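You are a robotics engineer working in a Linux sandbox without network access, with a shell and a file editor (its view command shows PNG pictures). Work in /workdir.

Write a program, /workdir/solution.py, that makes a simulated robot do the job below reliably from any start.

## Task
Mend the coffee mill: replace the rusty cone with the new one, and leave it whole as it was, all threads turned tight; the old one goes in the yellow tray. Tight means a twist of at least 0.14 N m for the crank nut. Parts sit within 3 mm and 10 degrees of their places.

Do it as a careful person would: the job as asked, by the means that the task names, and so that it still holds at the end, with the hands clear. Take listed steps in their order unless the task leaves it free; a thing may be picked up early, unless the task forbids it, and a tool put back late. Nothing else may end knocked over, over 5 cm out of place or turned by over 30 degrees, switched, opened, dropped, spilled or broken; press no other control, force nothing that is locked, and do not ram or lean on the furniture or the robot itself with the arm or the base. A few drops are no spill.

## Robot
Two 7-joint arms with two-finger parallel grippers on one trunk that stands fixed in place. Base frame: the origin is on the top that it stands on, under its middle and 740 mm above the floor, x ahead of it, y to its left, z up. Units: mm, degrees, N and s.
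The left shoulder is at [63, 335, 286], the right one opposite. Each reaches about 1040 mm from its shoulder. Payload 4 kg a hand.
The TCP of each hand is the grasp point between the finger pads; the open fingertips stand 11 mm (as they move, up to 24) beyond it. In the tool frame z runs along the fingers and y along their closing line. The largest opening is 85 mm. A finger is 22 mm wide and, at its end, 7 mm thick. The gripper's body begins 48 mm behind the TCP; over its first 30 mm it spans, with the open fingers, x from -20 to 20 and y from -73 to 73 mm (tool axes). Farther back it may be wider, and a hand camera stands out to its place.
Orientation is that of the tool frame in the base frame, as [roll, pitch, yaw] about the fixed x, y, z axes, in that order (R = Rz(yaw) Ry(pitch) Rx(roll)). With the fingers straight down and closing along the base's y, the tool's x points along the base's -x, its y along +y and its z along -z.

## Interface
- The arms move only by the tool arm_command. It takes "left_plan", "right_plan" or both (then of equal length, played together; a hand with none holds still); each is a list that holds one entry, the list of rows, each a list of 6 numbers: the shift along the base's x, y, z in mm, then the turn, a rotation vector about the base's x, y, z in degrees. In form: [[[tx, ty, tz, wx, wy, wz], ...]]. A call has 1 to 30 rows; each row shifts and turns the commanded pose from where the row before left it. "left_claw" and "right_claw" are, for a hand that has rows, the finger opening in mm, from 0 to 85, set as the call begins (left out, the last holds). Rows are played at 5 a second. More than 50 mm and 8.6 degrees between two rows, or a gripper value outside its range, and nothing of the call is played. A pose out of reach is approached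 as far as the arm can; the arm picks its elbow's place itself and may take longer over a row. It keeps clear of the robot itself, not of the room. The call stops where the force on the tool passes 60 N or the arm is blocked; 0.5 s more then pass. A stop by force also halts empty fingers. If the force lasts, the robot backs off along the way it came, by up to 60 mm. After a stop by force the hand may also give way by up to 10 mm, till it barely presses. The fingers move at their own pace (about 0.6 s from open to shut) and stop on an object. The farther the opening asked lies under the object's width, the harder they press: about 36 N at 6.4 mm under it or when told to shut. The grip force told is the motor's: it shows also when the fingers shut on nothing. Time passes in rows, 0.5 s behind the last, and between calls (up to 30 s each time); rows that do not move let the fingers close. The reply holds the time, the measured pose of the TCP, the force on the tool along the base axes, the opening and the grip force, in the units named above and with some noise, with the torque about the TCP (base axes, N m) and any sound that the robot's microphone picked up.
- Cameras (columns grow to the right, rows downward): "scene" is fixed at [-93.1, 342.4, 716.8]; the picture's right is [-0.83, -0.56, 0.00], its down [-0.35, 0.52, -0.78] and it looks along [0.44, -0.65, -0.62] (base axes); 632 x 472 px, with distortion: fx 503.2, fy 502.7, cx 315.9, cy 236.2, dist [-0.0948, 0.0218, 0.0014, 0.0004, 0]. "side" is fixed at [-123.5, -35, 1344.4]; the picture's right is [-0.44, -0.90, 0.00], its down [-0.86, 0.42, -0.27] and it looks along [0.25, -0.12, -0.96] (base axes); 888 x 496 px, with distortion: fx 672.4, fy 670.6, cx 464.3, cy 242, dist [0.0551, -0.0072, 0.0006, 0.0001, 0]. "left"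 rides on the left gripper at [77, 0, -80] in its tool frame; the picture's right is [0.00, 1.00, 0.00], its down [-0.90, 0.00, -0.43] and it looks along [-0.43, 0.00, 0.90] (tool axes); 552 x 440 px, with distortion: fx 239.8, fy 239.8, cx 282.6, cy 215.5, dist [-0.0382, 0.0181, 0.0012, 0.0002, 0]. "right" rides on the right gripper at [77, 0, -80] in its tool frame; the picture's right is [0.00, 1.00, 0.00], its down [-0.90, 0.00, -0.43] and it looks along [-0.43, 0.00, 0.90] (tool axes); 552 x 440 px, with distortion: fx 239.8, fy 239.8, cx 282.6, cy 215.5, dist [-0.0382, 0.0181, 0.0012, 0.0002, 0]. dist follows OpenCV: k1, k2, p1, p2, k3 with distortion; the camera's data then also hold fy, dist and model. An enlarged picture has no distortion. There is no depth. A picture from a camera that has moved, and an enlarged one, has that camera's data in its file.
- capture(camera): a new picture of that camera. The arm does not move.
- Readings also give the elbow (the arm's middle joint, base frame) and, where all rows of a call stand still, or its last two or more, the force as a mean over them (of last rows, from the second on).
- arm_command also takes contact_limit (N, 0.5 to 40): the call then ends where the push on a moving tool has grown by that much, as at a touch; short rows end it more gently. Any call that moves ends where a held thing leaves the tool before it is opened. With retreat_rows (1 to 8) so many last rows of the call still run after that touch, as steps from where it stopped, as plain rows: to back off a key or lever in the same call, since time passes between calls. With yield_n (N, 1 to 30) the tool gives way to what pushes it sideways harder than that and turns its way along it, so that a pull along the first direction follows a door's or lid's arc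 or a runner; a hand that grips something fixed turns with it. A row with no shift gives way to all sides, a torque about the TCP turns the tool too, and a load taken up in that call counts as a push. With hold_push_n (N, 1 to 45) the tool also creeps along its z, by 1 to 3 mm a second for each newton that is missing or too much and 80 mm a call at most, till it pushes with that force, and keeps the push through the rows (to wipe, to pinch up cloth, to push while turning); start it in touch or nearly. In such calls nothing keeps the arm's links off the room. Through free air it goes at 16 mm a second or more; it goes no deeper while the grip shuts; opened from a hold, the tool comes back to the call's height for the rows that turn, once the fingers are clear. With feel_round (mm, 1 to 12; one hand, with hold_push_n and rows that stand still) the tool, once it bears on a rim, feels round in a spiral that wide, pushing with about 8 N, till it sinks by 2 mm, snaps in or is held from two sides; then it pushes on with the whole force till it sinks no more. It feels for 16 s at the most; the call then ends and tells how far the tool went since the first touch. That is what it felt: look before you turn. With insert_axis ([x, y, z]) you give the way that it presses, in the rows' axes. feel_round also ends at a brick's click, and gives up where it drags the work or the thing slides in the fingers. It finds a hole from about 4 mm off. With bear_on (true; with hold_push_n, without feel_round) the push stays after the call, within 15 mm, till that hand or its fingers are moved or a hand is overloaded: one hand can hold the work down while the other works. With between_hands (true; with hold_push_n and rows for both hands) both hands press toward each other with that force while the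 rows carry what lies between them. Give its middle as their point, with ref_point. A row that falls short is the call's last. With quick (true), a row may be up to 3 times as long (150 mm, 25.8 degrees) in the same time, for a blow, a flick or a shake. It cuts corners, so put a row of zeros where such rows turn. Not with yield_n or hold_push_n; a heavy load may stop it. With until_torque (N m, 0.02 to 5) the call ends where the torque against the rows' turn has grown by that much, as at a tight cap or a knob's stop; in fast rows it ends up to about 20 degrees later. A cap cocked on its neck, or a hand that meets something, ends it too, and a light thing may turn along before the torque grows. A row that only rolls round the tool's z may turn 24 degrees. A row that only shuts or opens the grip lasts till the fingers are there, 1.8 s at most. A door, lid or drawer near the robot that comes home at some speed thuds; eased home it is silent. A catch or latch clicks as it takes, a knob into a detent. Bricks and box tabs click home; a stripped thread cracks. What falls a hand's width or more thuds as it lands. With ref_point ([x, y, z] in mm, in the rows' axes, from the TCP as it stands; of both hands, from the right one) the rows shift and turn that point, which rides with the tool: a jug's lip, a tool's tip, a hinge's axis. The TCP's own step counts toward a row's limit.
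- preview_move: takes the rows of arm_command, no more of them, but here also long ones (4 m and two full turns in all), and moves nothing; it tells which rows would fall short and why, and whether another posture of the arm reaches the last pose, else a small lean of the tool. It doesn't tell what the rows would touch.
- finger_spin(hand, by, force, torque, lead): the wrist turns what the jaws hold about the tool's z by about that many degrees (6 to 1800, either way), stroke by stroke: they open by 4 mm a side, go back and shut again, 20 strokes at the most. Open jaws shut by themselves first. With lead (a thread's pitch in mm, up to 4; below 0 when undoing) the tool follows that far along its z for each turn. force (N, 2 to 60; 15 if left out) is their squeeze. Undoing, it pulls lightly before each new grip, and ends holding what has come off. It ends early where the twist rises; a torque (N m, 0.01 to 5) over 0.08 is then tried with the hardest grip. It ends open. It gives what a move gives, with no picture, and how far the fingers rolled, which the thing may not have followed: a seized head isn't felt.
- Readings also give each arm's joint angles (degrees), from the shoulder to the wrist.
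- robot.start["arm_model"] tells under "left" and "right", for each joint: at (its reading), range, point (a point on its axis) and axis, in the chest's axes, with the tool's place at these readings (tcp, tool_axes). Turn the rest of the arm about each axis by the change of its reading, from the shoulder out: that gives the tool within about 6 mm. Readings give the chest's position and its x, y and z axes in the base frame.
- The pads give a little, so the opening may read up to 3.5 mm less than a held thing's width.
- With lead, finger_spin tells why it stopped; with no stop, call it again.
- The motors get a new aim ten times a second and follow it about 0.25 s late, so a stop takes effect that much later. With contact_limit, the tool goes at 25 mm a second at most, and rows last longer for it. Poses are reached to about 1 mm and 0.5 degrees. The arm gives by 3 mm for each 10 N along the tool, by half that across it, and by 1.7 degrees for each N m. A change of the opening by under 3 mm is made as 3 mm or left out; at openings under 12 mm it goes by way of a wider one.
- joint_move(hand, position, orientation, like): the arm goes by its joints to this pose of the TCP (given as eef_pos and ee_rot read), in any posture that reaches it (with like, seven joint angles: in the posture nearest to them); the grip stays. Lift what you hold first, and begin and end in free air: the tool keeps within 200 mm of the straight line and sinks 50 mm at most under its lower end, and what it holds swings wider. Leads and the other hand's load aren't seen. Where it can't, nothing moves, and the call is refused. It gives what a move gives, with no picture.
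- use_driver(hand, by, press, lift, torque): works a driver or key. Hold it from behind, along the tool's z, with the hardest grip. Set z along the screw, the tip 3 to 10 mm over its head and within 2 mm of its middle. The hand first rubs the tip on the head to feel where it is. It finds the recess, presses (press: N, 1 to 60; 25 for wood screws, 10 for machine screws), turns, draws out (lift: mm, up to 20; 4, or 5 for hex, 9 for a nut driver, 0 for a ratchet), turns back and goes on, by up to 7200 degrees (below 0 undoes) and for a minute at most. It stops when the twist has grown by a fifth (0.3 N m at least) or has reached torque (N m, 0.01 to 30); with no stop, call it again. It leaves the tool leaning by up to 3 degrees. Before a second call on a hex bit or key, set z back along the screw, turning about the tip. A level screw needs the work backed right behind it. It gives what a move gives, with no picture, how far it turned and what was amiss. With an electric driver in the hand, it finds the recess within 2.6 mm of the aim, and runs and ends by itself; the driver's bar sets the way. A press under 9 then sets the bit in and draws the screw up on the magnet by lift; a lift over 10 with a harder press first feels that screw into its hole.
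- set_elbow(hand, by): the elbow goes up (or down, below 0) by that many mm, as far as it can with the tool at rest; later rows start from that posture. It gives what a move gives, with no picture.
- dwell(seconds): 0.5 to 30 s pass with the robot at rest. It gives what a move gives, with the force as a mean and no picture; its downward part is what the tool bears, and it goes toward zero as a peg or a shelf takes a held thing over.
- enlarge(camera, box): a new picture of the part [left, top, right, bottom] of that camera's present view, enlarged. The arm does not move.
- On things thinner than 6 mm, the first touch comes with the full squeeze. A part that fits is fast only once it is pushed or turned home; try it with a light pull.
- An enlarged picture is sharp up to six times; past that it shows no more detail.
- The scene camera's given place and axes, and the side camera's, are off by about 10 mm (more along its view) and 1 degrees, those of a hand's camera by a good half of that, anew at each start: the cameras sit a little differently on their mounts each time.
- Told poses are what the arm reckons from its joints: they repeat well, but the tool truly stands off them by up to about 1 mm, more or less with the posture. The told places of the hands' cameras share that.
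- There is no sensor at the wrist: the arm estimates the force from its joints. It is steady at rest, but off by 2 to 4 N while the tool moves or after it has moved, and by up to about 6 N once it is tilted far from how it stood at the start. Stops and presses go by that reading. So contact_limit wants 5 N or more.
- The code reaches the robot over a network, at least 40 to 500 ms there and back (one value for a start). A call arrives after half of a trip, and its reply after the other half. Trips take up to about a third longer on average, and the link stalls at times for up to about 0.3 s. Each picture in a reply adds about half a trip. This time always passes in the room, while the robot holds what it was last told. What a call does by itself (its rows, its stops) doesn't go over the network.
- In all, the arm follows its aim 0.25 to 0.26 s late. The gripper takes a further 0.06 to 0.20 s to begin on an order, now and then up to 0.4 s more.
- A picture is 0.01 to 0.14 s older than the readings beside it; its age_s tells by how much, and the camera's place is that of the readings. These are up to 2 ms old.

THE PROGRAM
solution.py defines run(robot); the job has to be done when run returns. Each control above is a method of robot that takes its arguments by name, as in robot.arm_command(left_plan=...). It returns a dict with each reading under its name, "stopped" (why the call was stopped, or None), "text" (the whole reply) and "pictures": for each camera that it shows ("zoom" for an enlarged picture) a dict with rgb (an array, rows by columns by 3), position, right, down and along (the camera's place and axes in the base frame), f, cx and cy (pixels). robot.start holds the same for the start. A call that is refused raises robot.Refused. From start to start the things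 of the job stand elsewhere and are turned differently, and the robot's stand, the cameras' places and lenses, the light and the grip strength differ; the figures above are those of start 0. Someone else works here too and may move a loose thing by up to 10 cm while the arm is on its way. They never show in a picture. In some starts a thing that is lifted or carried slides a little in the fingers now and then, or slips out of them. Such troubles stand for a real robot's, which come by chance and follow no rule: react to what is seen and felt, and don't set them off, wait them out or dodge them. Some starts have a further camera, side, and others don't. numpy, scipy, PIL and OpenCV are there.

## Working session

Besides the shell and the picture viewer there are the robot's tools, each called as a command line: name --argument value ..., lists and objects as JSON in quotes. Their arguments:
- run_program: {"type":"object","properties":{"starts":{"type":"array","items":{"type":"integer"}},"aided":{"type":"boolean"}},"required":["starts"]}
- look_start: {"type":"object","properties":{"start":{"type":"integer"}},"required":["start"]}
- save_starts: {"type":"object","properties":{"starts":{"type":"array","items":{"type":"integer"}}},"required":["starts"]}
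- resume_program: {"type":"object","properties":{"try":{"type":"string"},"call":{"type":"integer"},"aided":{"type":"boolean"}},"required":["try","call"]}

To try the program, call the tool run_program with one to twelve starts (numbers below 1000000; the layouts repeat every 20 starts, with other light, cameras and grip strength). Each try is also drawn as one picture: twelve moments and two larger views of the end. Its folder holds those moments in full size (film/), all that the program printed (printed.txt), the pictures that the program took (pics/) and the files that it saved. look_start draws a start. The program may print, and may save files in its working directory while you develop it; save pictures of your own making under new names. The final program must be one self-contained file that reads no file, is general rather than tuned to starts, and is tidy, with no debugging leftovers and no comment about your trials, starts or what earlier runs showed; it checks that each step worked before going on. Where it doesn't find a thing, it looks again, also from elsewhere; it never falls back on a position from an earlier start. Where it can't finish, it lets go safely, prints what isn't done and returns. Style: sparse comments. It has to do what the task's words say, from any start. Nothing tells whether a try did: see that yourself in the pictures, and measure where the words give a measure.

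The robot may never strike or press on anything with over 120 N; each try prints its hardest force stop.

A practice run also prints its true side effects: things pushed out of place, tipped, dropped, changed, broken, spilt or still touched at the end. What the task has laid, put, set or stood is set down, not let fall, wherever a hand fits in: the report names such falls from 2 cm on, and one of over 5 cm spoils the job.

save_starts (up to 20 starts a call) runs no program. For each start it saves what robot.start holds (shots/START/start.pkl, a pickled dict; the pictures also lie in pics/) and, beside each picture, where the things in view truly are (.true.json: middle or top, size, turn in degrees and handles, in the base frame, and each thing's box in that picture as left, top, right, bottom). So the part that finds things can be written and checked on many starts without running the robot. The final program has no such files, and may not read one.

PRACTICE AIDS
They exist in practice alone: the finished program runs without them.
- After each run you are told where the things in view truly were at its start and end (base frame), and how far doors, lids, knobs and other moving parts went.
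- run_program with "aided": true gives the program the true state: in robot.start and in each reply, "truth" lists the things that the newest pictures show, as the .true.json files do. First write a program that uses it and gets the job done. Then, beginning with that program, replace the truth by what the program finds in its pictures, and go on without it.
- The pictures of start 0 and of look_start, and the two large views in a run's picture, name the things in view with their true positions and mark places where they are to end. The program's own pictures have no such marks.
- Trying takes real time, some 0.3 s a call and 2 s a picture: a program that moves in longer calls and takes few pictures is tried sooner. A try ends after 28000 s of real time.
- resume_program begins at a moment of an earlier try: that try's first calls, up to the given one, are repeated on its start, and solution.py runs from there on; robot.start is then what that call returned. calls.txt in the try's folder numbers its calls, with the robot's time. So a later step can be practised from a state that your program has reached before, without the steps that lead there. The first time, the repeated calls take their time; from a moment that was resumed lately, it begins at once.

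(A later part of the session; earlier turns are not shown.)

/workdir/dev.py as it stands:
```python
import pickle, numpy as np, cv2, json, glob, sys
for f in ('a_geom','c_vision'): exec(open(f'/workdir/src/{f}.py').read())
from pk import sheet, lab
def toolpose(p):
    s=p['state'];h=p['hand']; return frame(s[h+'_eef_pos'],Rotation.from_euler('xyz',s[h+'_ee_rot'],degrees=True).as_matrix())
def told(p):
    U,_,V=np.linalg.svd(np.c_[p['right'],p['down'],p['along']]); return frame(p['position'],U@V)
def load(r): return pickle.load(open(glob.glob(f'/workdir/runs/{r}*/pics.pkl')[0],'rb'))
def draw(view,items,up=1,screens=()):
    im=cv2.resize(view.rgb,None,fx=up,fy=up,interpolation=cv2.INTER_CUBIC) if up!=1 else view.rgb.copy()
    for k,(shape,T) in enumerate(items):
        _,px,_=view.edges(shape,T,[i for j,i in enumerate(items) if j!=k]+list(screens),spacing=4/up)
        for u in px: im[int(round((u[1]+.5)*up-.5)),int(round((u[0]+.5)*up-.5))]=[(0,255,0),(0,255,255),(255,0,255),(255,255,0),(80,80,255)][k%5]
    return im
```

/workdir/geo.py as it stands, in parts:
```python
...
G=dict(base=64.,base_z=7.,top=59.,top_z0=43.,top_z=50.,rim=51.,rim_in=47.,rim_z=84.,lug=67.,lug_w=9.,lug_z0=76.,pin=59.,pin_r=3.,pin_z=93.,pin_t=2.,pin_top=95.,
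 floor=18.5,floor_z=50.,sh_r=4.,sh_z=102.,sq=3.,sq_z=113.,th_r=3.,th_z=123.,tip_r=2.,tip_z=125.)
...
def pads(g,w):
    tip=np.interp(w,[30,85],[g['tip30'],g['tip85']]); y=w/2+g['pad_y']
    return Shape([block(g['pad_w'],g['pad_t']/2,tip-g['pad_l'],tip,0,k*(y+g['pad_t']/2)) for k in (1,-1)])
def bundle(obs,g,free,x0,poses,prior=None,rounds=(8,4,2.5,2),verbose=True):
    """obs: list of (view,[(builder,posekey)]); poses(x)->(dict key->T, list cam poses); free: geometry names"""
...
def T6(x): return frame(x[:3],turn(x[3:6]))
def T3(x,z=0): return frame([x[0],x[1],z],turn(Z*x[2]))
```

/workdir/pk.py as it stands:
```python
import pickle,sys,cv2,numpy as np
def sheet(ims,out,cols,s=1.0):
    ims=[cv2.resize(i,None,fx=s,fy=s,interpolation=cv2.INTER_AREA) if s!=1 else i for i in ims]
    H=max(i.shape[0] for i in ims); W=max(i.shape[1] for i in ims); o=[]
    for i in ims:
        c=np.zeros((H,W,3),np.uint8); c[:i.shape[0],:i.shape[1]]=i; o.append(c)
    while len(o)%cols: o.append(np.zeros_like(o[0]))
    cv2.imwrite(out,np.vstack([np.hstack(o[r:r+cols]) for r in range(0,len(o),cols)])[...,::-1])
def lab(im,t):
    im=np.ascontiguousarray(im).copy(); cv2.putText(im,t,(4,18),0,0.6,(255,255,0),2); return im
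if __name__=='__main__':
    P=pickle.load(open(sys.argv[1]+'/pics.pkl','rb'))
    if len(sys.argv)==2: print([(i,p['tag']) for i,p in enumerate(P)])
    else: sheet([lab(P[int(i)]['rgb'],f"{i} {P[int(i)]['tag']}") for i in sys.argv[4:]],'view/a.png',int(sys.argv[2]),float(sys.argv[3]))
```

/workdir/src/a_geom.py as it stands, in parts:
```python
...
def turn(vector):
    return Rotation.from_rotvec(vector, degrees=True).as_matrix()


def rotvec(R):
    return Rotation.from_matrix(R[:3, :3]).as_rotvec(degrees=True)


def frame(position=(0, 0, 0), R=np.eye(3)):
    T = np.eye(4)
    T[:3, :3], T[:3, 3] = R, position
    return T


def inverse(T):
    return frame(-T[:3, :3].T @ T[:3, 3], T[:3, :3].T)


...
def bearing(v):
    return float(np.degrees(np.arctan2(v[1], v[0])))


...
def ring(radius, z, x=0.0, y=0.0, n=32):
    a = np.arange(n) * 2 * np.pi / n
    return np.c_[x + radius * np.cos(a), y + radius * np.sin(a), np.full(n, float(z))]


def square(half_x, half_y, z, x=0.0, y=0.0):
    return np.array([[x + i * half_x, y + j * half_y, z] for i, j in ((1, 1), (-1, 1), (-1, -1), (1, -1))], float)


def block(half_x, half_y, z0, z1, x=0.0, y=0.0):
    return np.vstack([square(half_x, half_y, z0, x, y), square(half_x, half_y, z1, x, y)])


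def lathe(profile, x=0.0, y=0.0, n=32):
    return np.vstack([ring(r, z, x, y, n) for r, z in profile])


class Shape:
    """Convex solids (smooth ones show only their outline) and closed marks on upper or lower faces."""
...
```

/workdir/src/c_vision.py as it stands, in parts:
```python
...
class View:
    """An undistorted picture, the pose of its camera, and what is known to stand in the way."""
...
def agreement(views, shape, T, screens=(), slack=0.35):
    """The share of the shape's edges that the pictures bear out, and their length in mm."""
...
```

View /workdir/view/a.png

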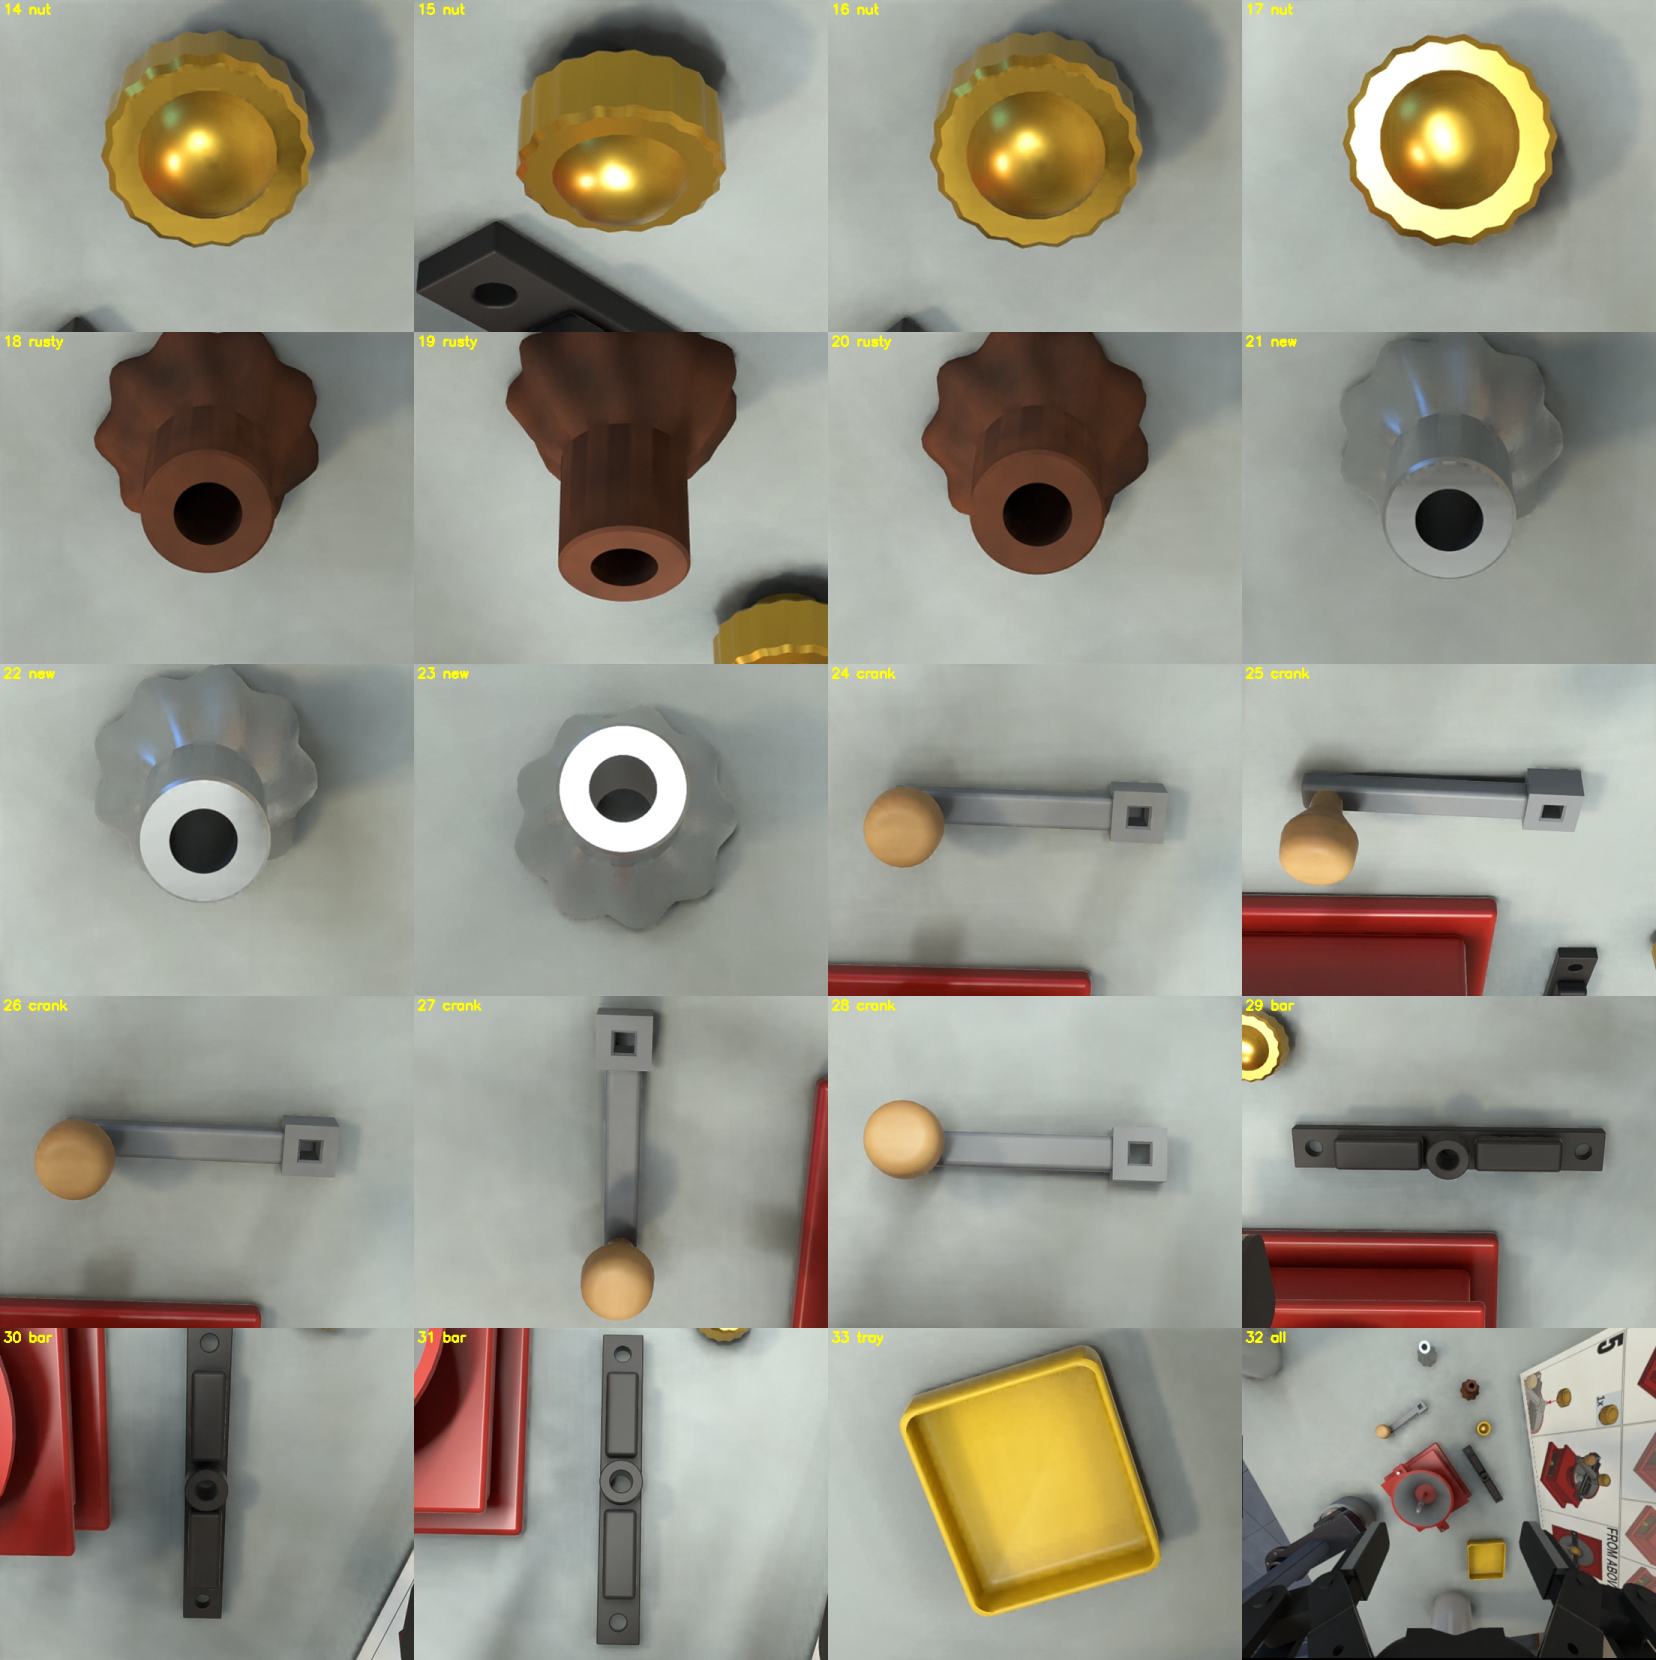

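```bash
cd /workdir && python pk.py runs/007_start5 4 0.8 0 1 2 3 4 5 6 7 8 9 10 11 12 13 14 15 16 17 18 19 20 21
```

```text
(no output)
```

View /workdir/view/a.png

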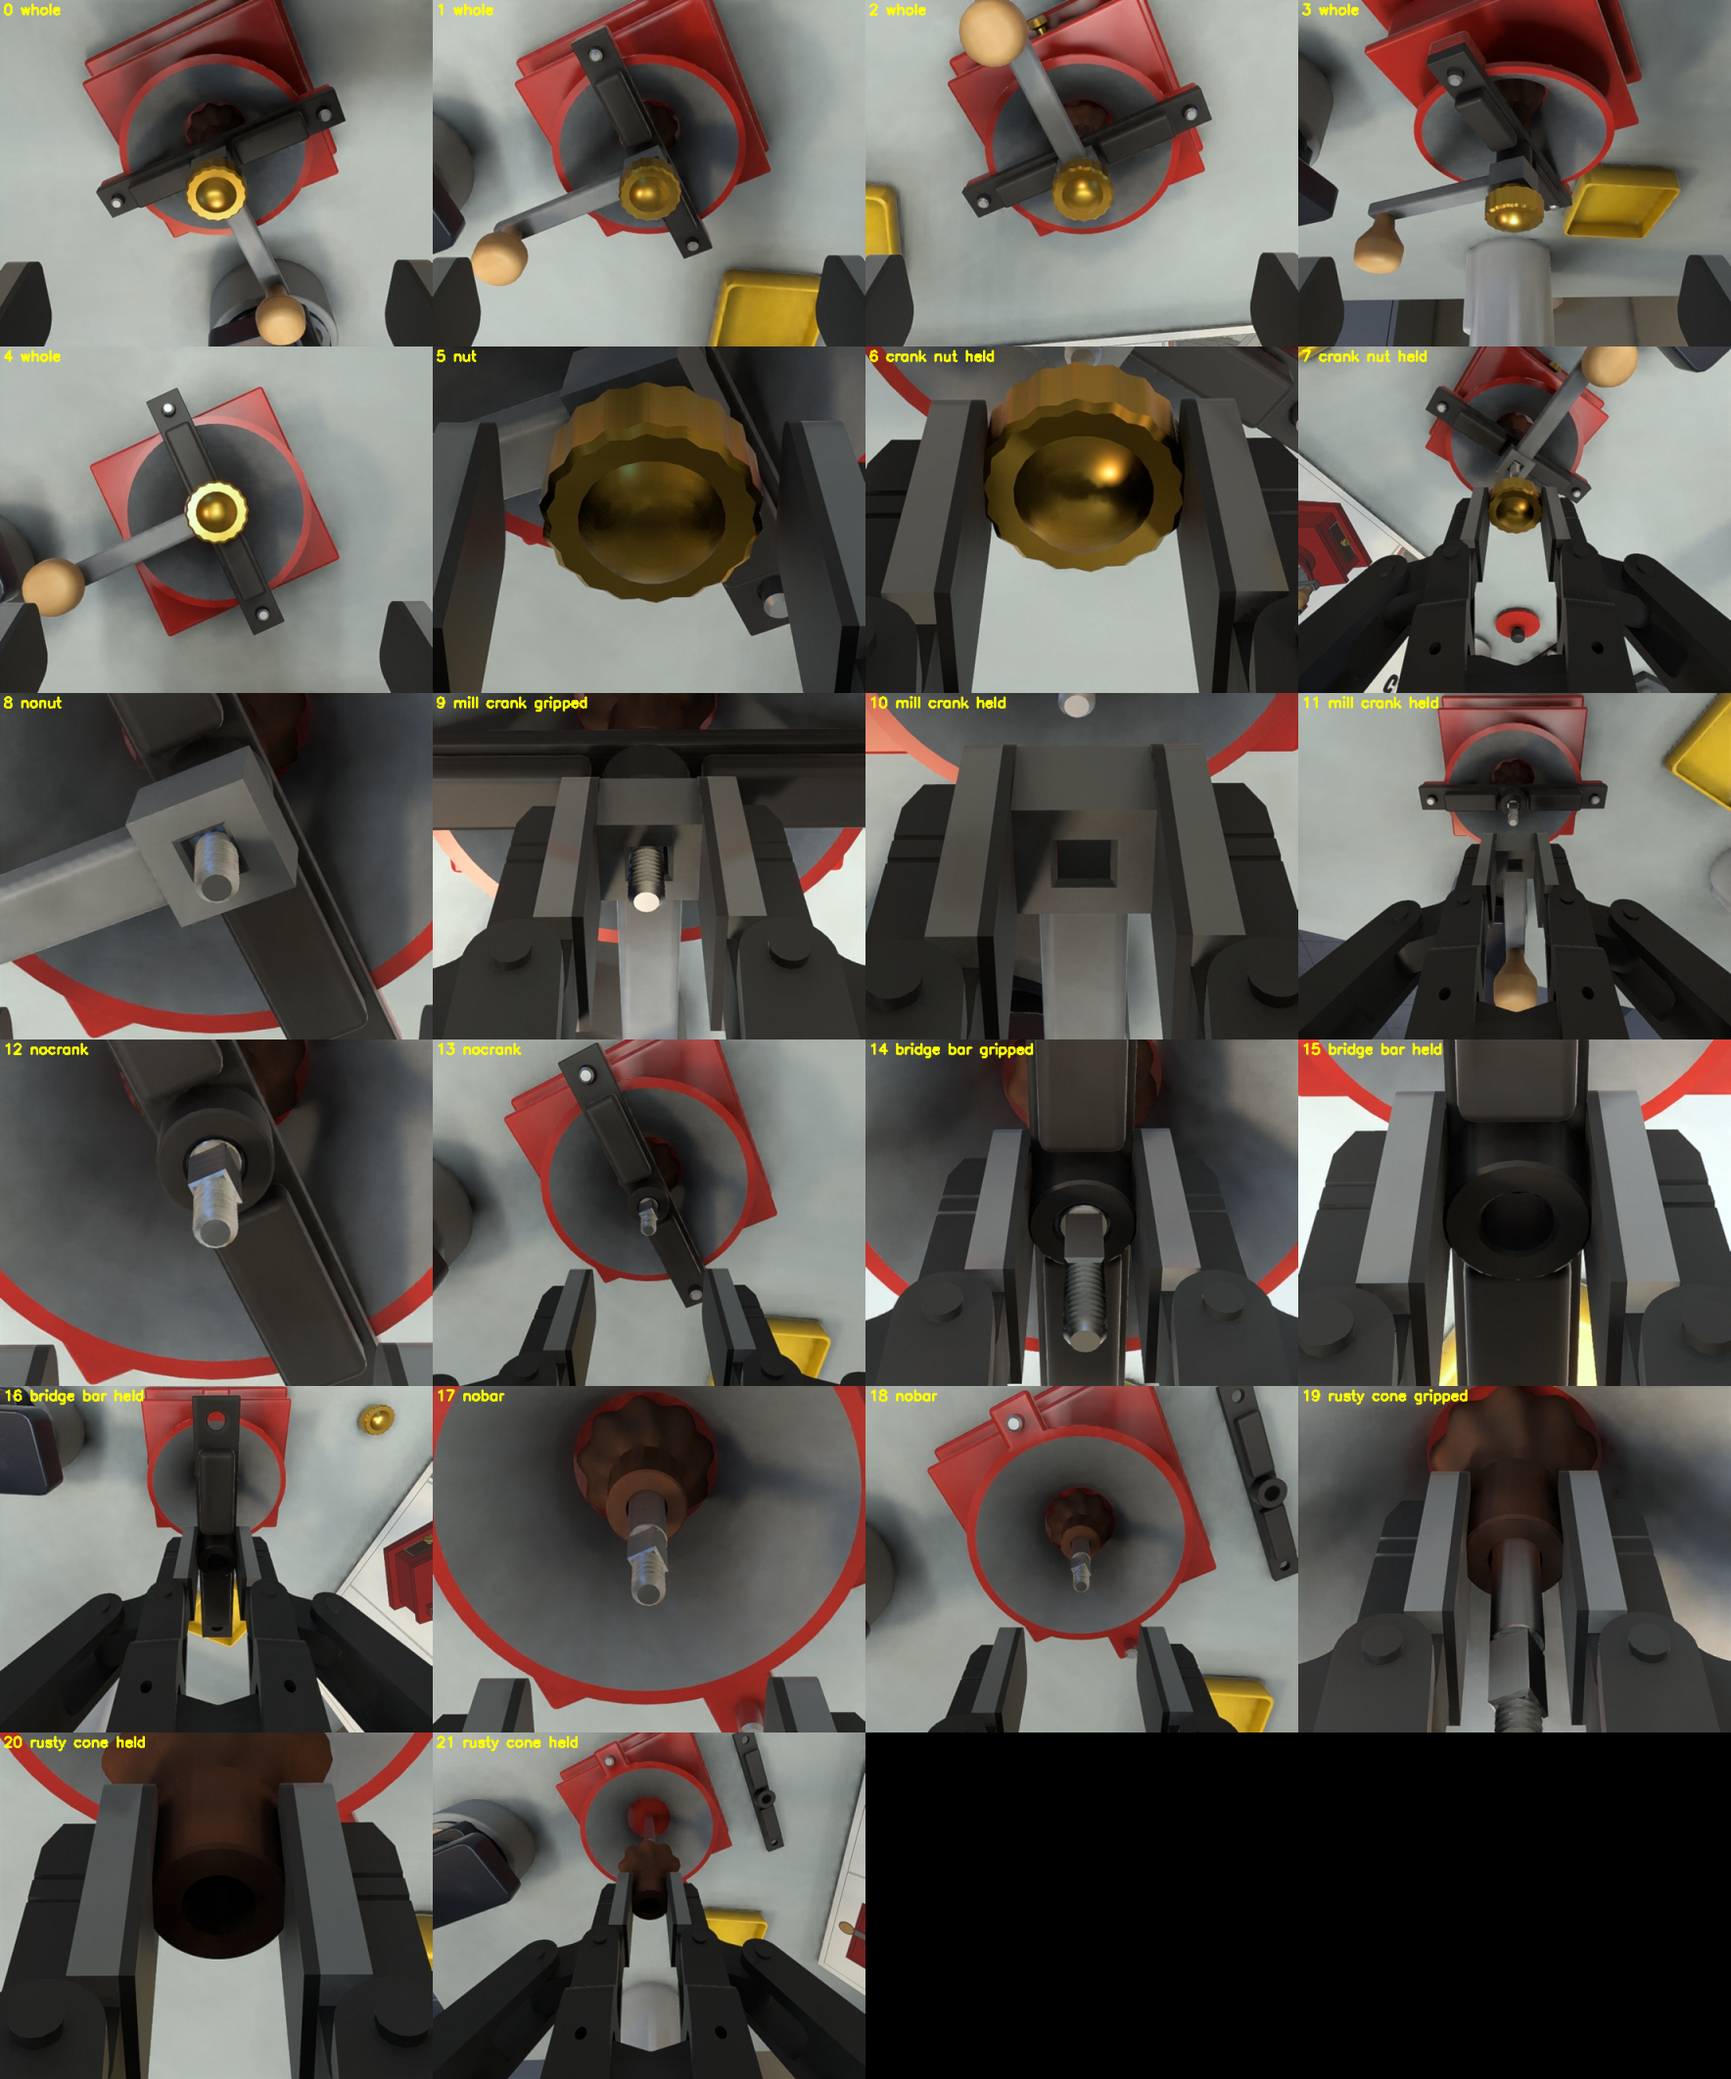

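```bash
cd /workdir && cat > g2.py <<'E'
from geo import *
import geo
G.update(n_r=13.1,n0=4.,n1=14.5,n_d=8.6,n_h=20.5,n_c=7.,n_ch=.8,
 c_r=8.75,c_h=33.,c_b=4.5,c_1=17.,c_ro=17.,c_ri=14.5,c_z=1.,
 b_l=67.,b_w=9.,b_t=6.,r_0=11.5,r_1=48.,r_w=7.,r_z=11.,b_r=9.,b_h=18.,b_b=4.8,b_p=59.,b_pr=3.6,
 h_x=9.,h_y=9.,h_z=12.,h_q=4.,a_w=6.,a_0=3.,a_1=9.,a_l=82.,k_x=76.,k_r=12.5,k_z=32.,k_z0=24.,k_r0=10.5,k_z1=38.,k_r1=10.,k_t=40.,k_n=5.5,
 t_x=50.,t_y=42.5,t_h=22.,t_w=3.,t_c=6.)
def lobed(ro,ri,z,k=8,n=64):
    a=np.arange(n)*2*np.pi/n; r=ri+(ro-ri)*(.5+.5*np.cos(k*a)); return np.c_[r*np.cos(a),r*np.sin(a),np.full(n,z)]
def rounded(hx,hy,c,z):
    return np.vstack([ring(c,z,i*(hx-c),j*(hy-c),16)[np.arange(4*k,4*k+5)%16] for k,(i,j) in enumerate(((1,1),(-1,1),(-1,-1),(1,-1)))])
def nut(g):
    h=g['n_h']-g['n1']; Rr=(g['n_d']**2+h*h)/(2*h); a0=np.arcsin(min(g['n_d']/Rr,1))
    return Shape([lathe([(g['n_r'],g['n0']),(g['n_r'],g['n1'])])],smooth=[lathe([(Rr*np.sin(a),g['n_h']-Rr+Rr*np.cos(a)) for a in np.linspace(a0,.1,5)])],marks=[ring(g['n_d']+.05,g['n1']+.01)])
def cone(g):
    return Shape([lathe([(g['c_r'],g['c_1']),(g['c_r'],g['c_h'])])],marks=[ring(g['c_b'],g['c_h']),lobed(g['c_ro'],g['c_ri'],g['c_z'])],blind=[lathe([(g['c_ri']-.5,0),(g['c_r']-.3,g['c_1'])])])
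def bar(g):
    return Shape([block(g['b_l'],g['b_w'],0,g['b_t']),lathe([(g['b_r'],g['b_t']),(g['b_r'],g['b_h'])])]+[block((g['r_1']-g['r_0'])/2,g['r_w'],g['b_t'],g['r_z'],k*(g['r_1']+g['r_0'])/2) for k in (1,-1)],
      marks=[ring(g['b_b'],g['b_h'])]+[ring(g['b_pr'],g['b_t'],k*g['b_p']) for k in (1,-1)])
def crank(g):
    return Shape([block(g['h_x'],g['h_y'],0,g['h_z']),block((g['a_l']-8)/2,g['a_w'],g['a_0'],g['a_1'],(g['a_l']+8)/2)],
      smooth=[lathe([(g['k_r0'],g['k_z0']),(g['k_r'],g['k_z']),(g['k_r1'],g['k_z1']),(4,g['k_t'])],g['k_x']),lathe([(g['k_n'],g['a_1']),(g['k_n'],17)],g['k_x'])],marks=[square(g['h_q'],g['h_q'],g['h_z'])])
def tray(g):
    return Shape([np.vstack([rounded(g['t_x'],g['t_y'],g['t_c'],z) for z in (0,g['t_h'])])],marks=[rounded(g['t_x']-g['t_w'],g['t_y']-g['t_w'],g['t_c']-2,g['t_h'])])
def undist(p):
    if 'dist' not in p: return p
    K=np.array([[p['f'],0,p['cx']],[0,p.get('fy',p['f']),p['cy']],[0,0,1]]); K2=K.copy(); K2[1,1]=p['f']
    return dict(p,rgb=cv2.undistort(p['rgb'],K,np.array(p['dist']),None,K2))
if __name__=='__main__':
    P=load('008')
    items={14:'n',15:'n',17:'n',18:'r',19:'r',21:'c',22:'c',23:'c',24:'k',25:'k',26:'k',27:'k',28:'k',29:'b',30:'b',31:'b',33:'t'}
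    B=dict(n=nut,r=cone,c=cone,k=crank,b=bar,t=tray)
    X0=dict(n=(330,21,0),r=(341,91,0),c=(304,174,15),k=(250,110,-177),b=(290,-60,-87),t=(203,-238,-117))
    P0=load('008'); ids=[2,4,6,8,10,12,3,5,7,9,11,13]
    obs=[(View(P[i],told(P[i])),[(mill,'m'),(shaft,'m')]) for i in ids]; g=dict(G)
    def poses(x): return {'m':T3(x[:3])},[told(P[i])@T6(x[3:9]) for i in ids[:6]]
    x,S,Ts=bundle(obs[:6],g,[],np.r_[181.2,-23.5,-87,np.zeros(6)],poses,rounds=(16,10,5),verbose=False); print(x.round(2))
    D=T6(x[3:9]); ims=[]
    for k in B:
        vs=[View(P[i],told(P[i])@D) for i in items if items[i]==k]; sh=B[k](G)
        best=max((fit(vs,sh,T3(np.add(X0[k],(0,0,a))),(3,3,0,0,0,3)) for a in ((0,10,20,30) if k in 'rc' else (0,))),key=lambda T:agreement(vs,sh,T)[0])
        print(k,best[:3,3].round(2),round(bearing(best[:,0]),1),agreement(vs,sh,best)); X0[k]=(*best[:2,3],bearing(best[:,0]))
        ims+=[draw(v,[(sh,best)]) for v in vs]
    pickle.dump((X0,x),open('view/x0.pkl','wb'))
    sheet(ims[:16],'view/a.png',4,0.9)
E
time python g2.py
```

```text
[ 1.8088e+02 -2.3470e+01 -8.6690e+01 -4.4000e-01 -1.0000e+00 -2.8000e+00
 -9.5000e-01  1.3000e-01  3.1000e-01]
n [330.36  21.27   0.  ] -0.2 (0.4715137976682363, np.float64(249.67333175892165))
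r [340.76  91.6    0.  ] 27.4 (0.4740711860622602, np.float64(221.30437804745716))
c [304.23 175.42   0.  ] 48.0 (0.43673811062685836, np.float64(245.22412298833876))
k [250.47 111.05   0.  ] -177.0 (0.43935234584633004, np.float64(511.8572347242442))
b [289.55 -59.23  -0.  ] -86.8 (0.5625858671244195, np.float64(948.2862416252754))
t [ 202.23 -239.87   -0.  ] -117.5 (0.45341600877572336, np.float64(916.9279606421785))
real	0m1.628s
user	0m1.507s
sys	0m0.251s
```

View /workdir/view/a.png

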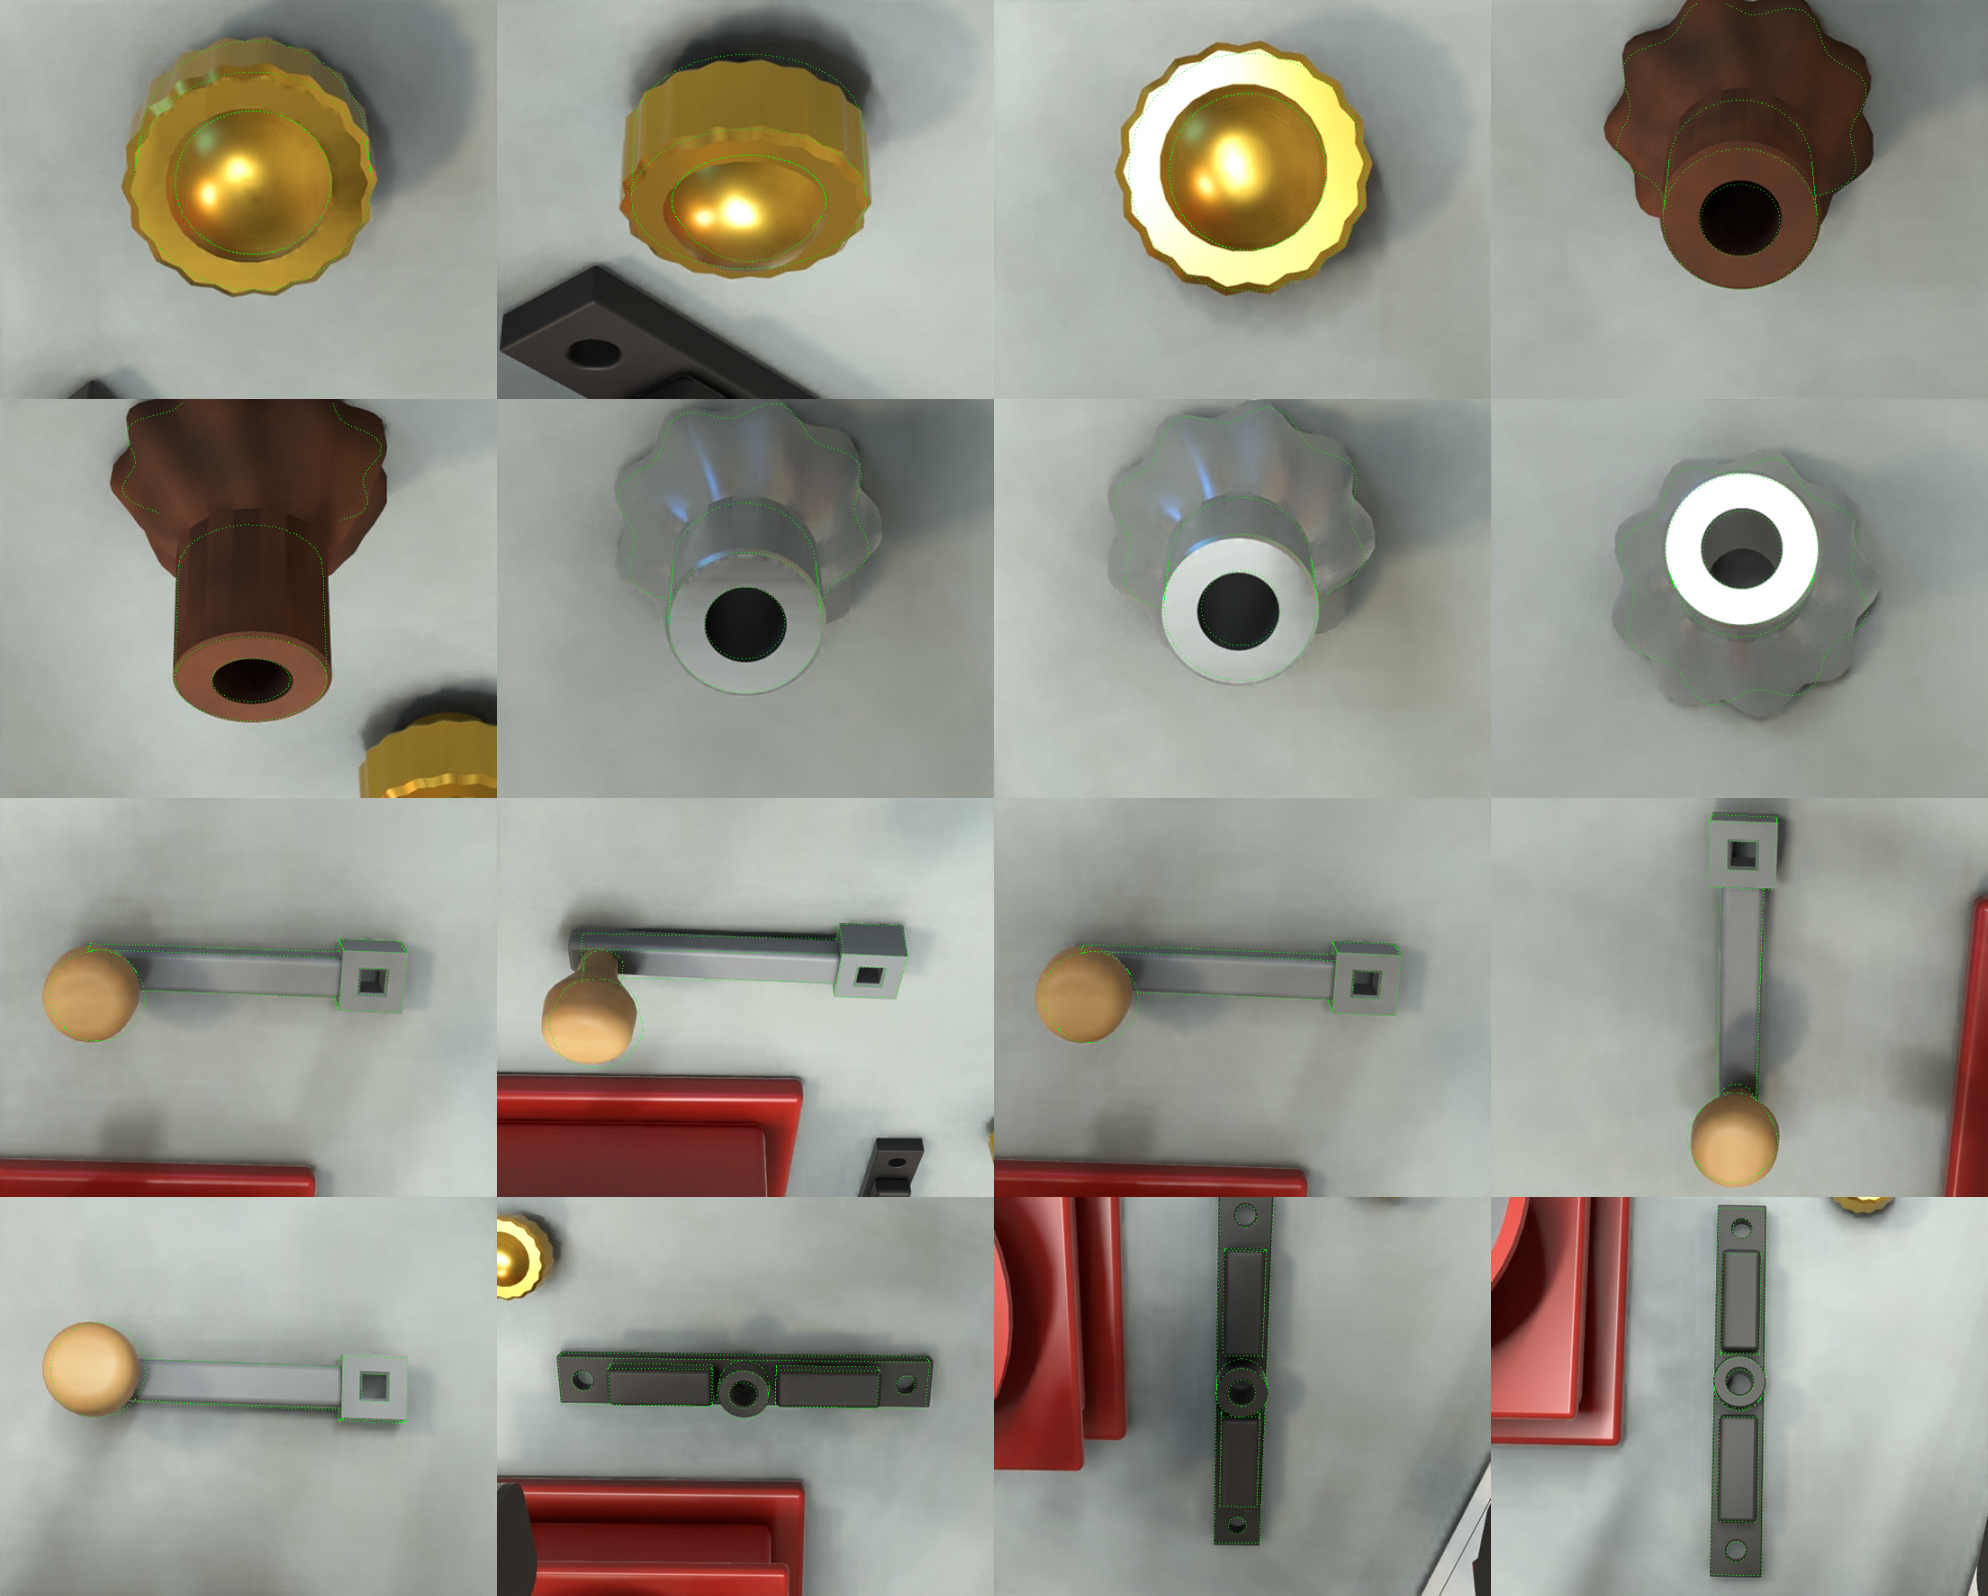

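```bash
cd /workdir && sed -i 's/def lobed(ro,ri,z,k=8,n=64)/def lobed(ro,ri,z,k=9,n=72)/' g2.py && cat > g3.py <<'E'
from g2 import *
P=load('008'); X0,x1=pickle.load(open('view/x0.pkl','rb'))
G.update(n0=5.5,n1=15.5,n_d=9.,c_1=15.5,c_ri=15.3,c_r=9.,c_b=4.6,a_l=84.,k_x=76.5,c_z=2.)
items={14:'n',15:'n',17:'n',18:'r',19:'r',21:'c',22:'c',23:'c',24:'k',25:'k',26:'k',27:'k',28:'k',29:'b',30:'b',31:'b',33:'t'}
B=dict(n=nut,r=cone,c=cone,k=crank,b=bar,t=tray); D=T6(x1[3:9])
for k in 'rc':
    vs=[View(P[i],told(P[i])@D) for i in items if items[i]==k]; sh=cone(G)
    best=max((fit(vs,sh,T3(np.add(X0[k],(0,0,a))),(3,3,0,0,0,3)) for a in range(0,40,5)),key=lambda T:agreement(vs,sh,T)[0]); X0[k]=(*best[:2,3],bearing(best[:,0])); print(k,X0[k],agreement(vs,sh,best))
ids=[2,4,6,8,10,12,3,5,7,9,11,13]+list(items)
mode=sys.argv[1]
obs=[(View(P[i],told(P[i])),[(mill,'m'),(shaft,'m')] if i<14 else [(B[items[i]],items[i])]) for i in ids]
keys=list('nrckbt')
def poses(x):
    T={'m':T3(x[:3])}
    for j,k in enumerate(keys): T[k]=T3(x[9+3*j:12+3*j])
    T['k']=T['k']@frame((9,0,0),turn(Y*x[27]))@frame((-9,0,0))
    return T,[(told(P[i]) if mode=='told' else toolpose(P[i])@NOM)@T6(x[3:9]) for i in ids]
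x=np.r_[x1,np.ravel([X0[k] for k in keys]),2.]
g=dict(G); g.update(base=65,top=58.,top_z=51.,rim=51.5,rim_in=47.5,lug_z0=77.,pin_z=93.5,floor=18.8)
x,S,Ts=bundle(obs,g,[],x,poses,rounds=(12,8),verbose=False)
free=[k for k in G if not k.startswith(('pad','tip8','tip3','rub')) and k not in('rim_z','floor_z','n_c','n_ch','t_h')]
x,S,Ts=bundle(obs,g,free,x,poses,rounds=(12,8,6,4,3))
print(mode,x.round(2).tolist(),g)
pickle.dump((x,g),open(f'view/g_{mode}.pkl','wb'))
sheet([draw(v,[(S[b],Ts[k]) for b,k in it][:1]) for v,it in [obs[j] for j in (0,3,13,14,16,17,19,21,24,25,27,28)]],'view/a.png',4,0.9)
E
time python g3.py tool & time python g3.py told; wait
```

```text
r (np.float64(340.9785083431332), np.float64(91.77420097983334), 59.603386112074425) (0.5319673880082926, np.float64(223.2214048855033))
c (np.float64(304.16042728700836), np.float64(175.31816126268185), 47.01670085539947) (0.459457983445602, np.float64(249.71931880368686))
12 20005 med 0.771
8 20029 med 0.698
6 19940 med 0.665
4 19548 med 0.607
3 19034 med 0.552
told [180.86, -23.54, -86.72, -0.58, 2.09, -1.4, -0.4, 0.13, 0.38, 329.49, 21.02, 0.85, 340.44, 91.13, 68.88, 303.65, 174.46, 53.16, 250.44, 110.57, -176.87, 289.26, -59.55, -86.82, 202.43, -238.8, -117.3, 2.18] {'base': 65.6, 'base_z': 5.58, 'top': 57.62, 'top_z0': 33.94, 'top_z': 51.21, 'rim': 51.82, 'rim_in': 47.8, 'rim_z': 84.0, 'lug': 66.92, 'lug_w': 8.78, 'lug_z0': 76.88, 'pin': 58.67, 'pin_r': 2.91, 'pin_z': 93.5, 'pin_t': 3.13, 'pin_top': 94.12, 'floor': 18.76, 'floor_z': 50.0, 'sh_r': 4.1, 'sh_z': 102.6, 'sq': 2.95, 'sq_z': 113.38, 'th_r': 3.06, 'th_z': 124.52, 'tip_r': 2.07, 'tip_z': 126.16, 'pad_w': 11.0, 'pad_t': 7.3, 'pad_l': 37.5, 'pad_y': 0.0, 'tip85': 11.0, 'tip30': 23.0, 'rub': 1.5, 'n_r': 13.33, 'n0': 5.99, 'n1': 16.64, 'n_d': 9.03, 'n_h':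 21.56, 'n_c': 7.0, 'n_ch': 0.8, 'c_r': 9.09, 'c_h': 33.64, 'c_b': 4.59, 'c_1': 15.87, 'c_ro': 18.04, 'c_ri': 15.8, 'c_z': 2.51, 'b_l': 67.47, 'b_w': 9.08, 'b_t': 6.43, 'r_0': 11.03, 'r_1': 47.75, 'r_w': 6.95, 'r_z': 11.77, 'b_r': 8.95, 'b_h': 17.95, 'b_b': 4.78, 'b_p': 58.8, 'b_pr': 3.63, 'h_x': 9.13, 'h_y': 9.05, 'h_z': 12.41, 'h_q': 3.32, 'a_w': 5.95, 'a_0': 4.56, 'a_1': 10.46, 'a_l': 85.24, 'k_x': 76.68, 'k_r': 12.28, 'k_z': 33.74, 'k_z0': 28.22, 'k_r0': 12.18, 'k_z1': 38.2, 'k_r1': 11.48, 'k_t': 40.0, 'k_n': 4.72, 't_x': 49.92, 't_y': 42.67, 't_h': 22.0, 't_w': 2.51, 't_c': 8.14}
r (np.float64(340.9785083431332), np.float64(91.77420097983334), 59.603386112074425) (0.5319673880082926, np.float64(223.2214048855033))
c (np.float64(304.16042728700836), np.float64(175.31816126268185), 47.01670085539947) (0.459457983445602, np.float64(249.71931880368686))
12 20065 med 0.727
8 20074 med 0.637
6 19990 med 0.591
4 19631 med 0.519
3 19195 med 0.477
tool [181.2, -23.36, -86.82, -0.29, 1.38, 0.4, -0.56, 0.08, 0.31, 329.88, 21.02, 1.62, 340.68, 90.94, 67.09, 304.03, 174.35, 53.46, 250.6, 110.62, -176.8, 289.84, -59.62, -86.83, 202.46, -237.71, -117.32, 2.29] {'base': 64.79, 'base_z': 6.42, 'top': 57.14, 'top_z0': 43.19, 'top_z': 50.97, 'rim': 51.14, 'rim_in': 47.18, 'rim_z': 84.0, 'lug': 65.88, 'lug_w': 8.62, 'lug_z0': 76.48, 'pin': 58.21, 'pin_r': 3.05, 'pin_z': 93.36, 'pin_t': 3.14, 'pin_top': 93.64, 'floor': 18.6, 'floor_z': 50.0, 'sh_r': 4.06, 'sh_z': 102.23, 'sq': 2.95, 'sq_z': 112.49, 'th_r': 3.04, 'th_z': 123.49, 'tip_r': 2.05, 'tip_z': 125.08, 'pad_w': 11.0, 'pad_t': 7.3, 'pad_l': 37.5, 'pad_y': 0.0, 'tip85': 11.0, 'tip30': 23.0, 'rub': 1.5, 'n_r': 12.7, 'n0': 4.84, 'n1': 15.94, 'n_d': 8.94, 'n_h': 21.14, 'n_c': 7.0, 'n_ch': 0.8, 'c_r': 8.71, 'c_h': 32.9, 'c_b': 4.55, 'c_1':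 14.35, 'c_ro': 17.98, 'c_ri': 15.72, 'c_z': 1.39, 'b_l': 66.83, 'b_w': 8.99, 'b_t': 6.33, 'r_0': 10.89, 'r_1': 47.67, 'r_w': 6.89, 'r_z': 11.54, 'b_r': 8.87, 'b_h': 17.58, 'b_b': 4.73, 'b_p': 58.23, 'b_pr': 3.6, 'h_x': 9.07, 'h_y': 9.06, 'h_z': 11.76, 'h_q': 3.37, 'a_w': 5.83, 'a_0': 4.05, 'a_1': 9.99, 'a_l': 84.63, 'k_x': 76.18, 'k_r': 11.96, 'k_z': 34.83, 'k_z0': 27.71, 'k_r0': 12.25, 'k_z1': 38.06, 'k_r1': 11.03, 'k_t': 40.0, 'k_n': 4.8, 't_x': 49.6, 't_y': 42.39, 't_h': 22.0, 't_w': 2.48, 't_c': 8.07}
real	0m42.151s
user	0m41.442s
sys	0m0.447s

real	0m42.156s
user	0m41.505s
sys	0m0.460s
```

View /workdir/view/a.png

```bash
cd /workdir && cat > t1.py <<'E'
from g2 import *
P=load('008')
for i in (2,3,4,6,8,10,12,14,15,17,24,25,27,31,33):
    p=P[i]; D=inverse(toolpose(p)@NOM)@told(p); W=told(p)[:3,3]-(toolpose(p)@NOM)[:3,3]
    print(i,D[:3,3].round(2),rotvec(D).round(2),W.round(2),p['state']['left_ee_rot'],p.get('age_s'))
print({k:v for k,v in P[2].items() if k not in('rgb','state')})
E
python t1.py
```

```text
2 [-0.22  0.49 -0.43] [-0.    0.14 -0.08] [-0.28  0.2   0.6 ] [180.0, 0.0, 180.0] 0.028
3 [-0.32  0.36 -0.38] [-0.02  0.18 -0.1 ] [-0.18  0.3   0.5 ] [180.0, 0.0, 180.0] 0.028
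4 [-0.31  0.16 -0.33] [-0.03  0.02 -0.06] [-0.31 -0.02  0.37] [180.0, 0.0, 180.0] 0.033
6 [-0.11  0.03 -0.43] [ 0.04 -0.03 -0.11] [-0.17 -0.08  0.4 ] [180.0, 0.0, 180.0] 0.051
8 [-0.32  0.62 -0.39] [ 0.04  0.07 -0.12] [-0.32 -0.05  0.73] [180.0, 0.0, 180.0] 0.022
10 [-0.64 -0.04 -0.61] [-0.04  0.07 -0.06] [-0.65  0.23  0.55] [180.0, 0.0, 180.0] 0.033
12 [-0.39 -0.34 -0.59] [-0.08 -0.03 -0.13] [-0.41  0.29  0.61] [180.0, 0.0, 180.0] 0.043
14 [-0.46  0.45 -0.46] [ 0.04  0.09 -0.11] [-0.51  0.09  0.6 ] [180.0, 0.0, 180.0] 0.033
15 [-0.31  0.59 -0.11] [ 0.   -0.02 -0.09] [-0.42 -0.02  0.53] [180.0, 0.0, 180.0] 0.033
17 [-0.11  0.15 -0.67] [ 0.01 -0.02 -0.07] [-0.2  -0.08  0.66] [180.0, 0.0, 180.0] 0.046
24 [-0.27  0.7  -0.7 ] [ 0.05 -0.03 -0.06] [-0.23 -0.48  0.88] [180.0, 0.0, 180.0] 0.044
25 [-0.63  0.47 -0.37] [ 0.06  0.06 -0.09] [-0.63 -0.11  0.59] [180.0, 0.0, 180.0] 0.038
27 [-0.28  0.73 -0.57] [ 0.01  0.02 -0.12] [-0.55  0.22  0.76] [180.0, 0.0, 180.0] 0.02
31 [-0.22 -0.25 -0.48] [-0.01 -0.09 -0.14] [-0.24  0.17  0.51] [180.0, 0.0, 180.0] 0.025
33 [-0.13  0.18 -0.71] [-0.1   0.11 -0.06] [-0.06  0.12  0.74] [180.0, 0.0, 180.0] 0.05
{'position': array([266.1, -19.7, 266.1]), 'right': array([ 0.0582, -0.9983, -0.0019]), 'down': array([-0.9032, -0.0534,  0.4258]), 'along': array([-0.4252, -0.023 , -0.9048]), 'f': 541.6, 'cx': 276.2, 'cy': 220.7, 'age_s': 0.028, 'tag': 'bare', 'hand': 'right', 'n': 12}
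```

```bash
cd /workdir && cat > t2.py <<'E'
from g2 import *
ims=[]
for s in (20,24,29):
    P=pickle.load(open(f'runs/012_start{s}/pics.pkl','rb'))
    for p in P:
        if p['tag'].startswith('finger') or (p['tag']=='wide2'):
            h=p['hand']; v=View(p,NOM); w=p['state'][h+'_grip_width']
            ims.append(lab(draw(v,[(pads(G,w),np.eye(4))]),f"{s} {p['tag']} {w}"))
sheet(ims,'view/a.png',4,0.9)
E
python t2.py
```

```text
(no output)
```

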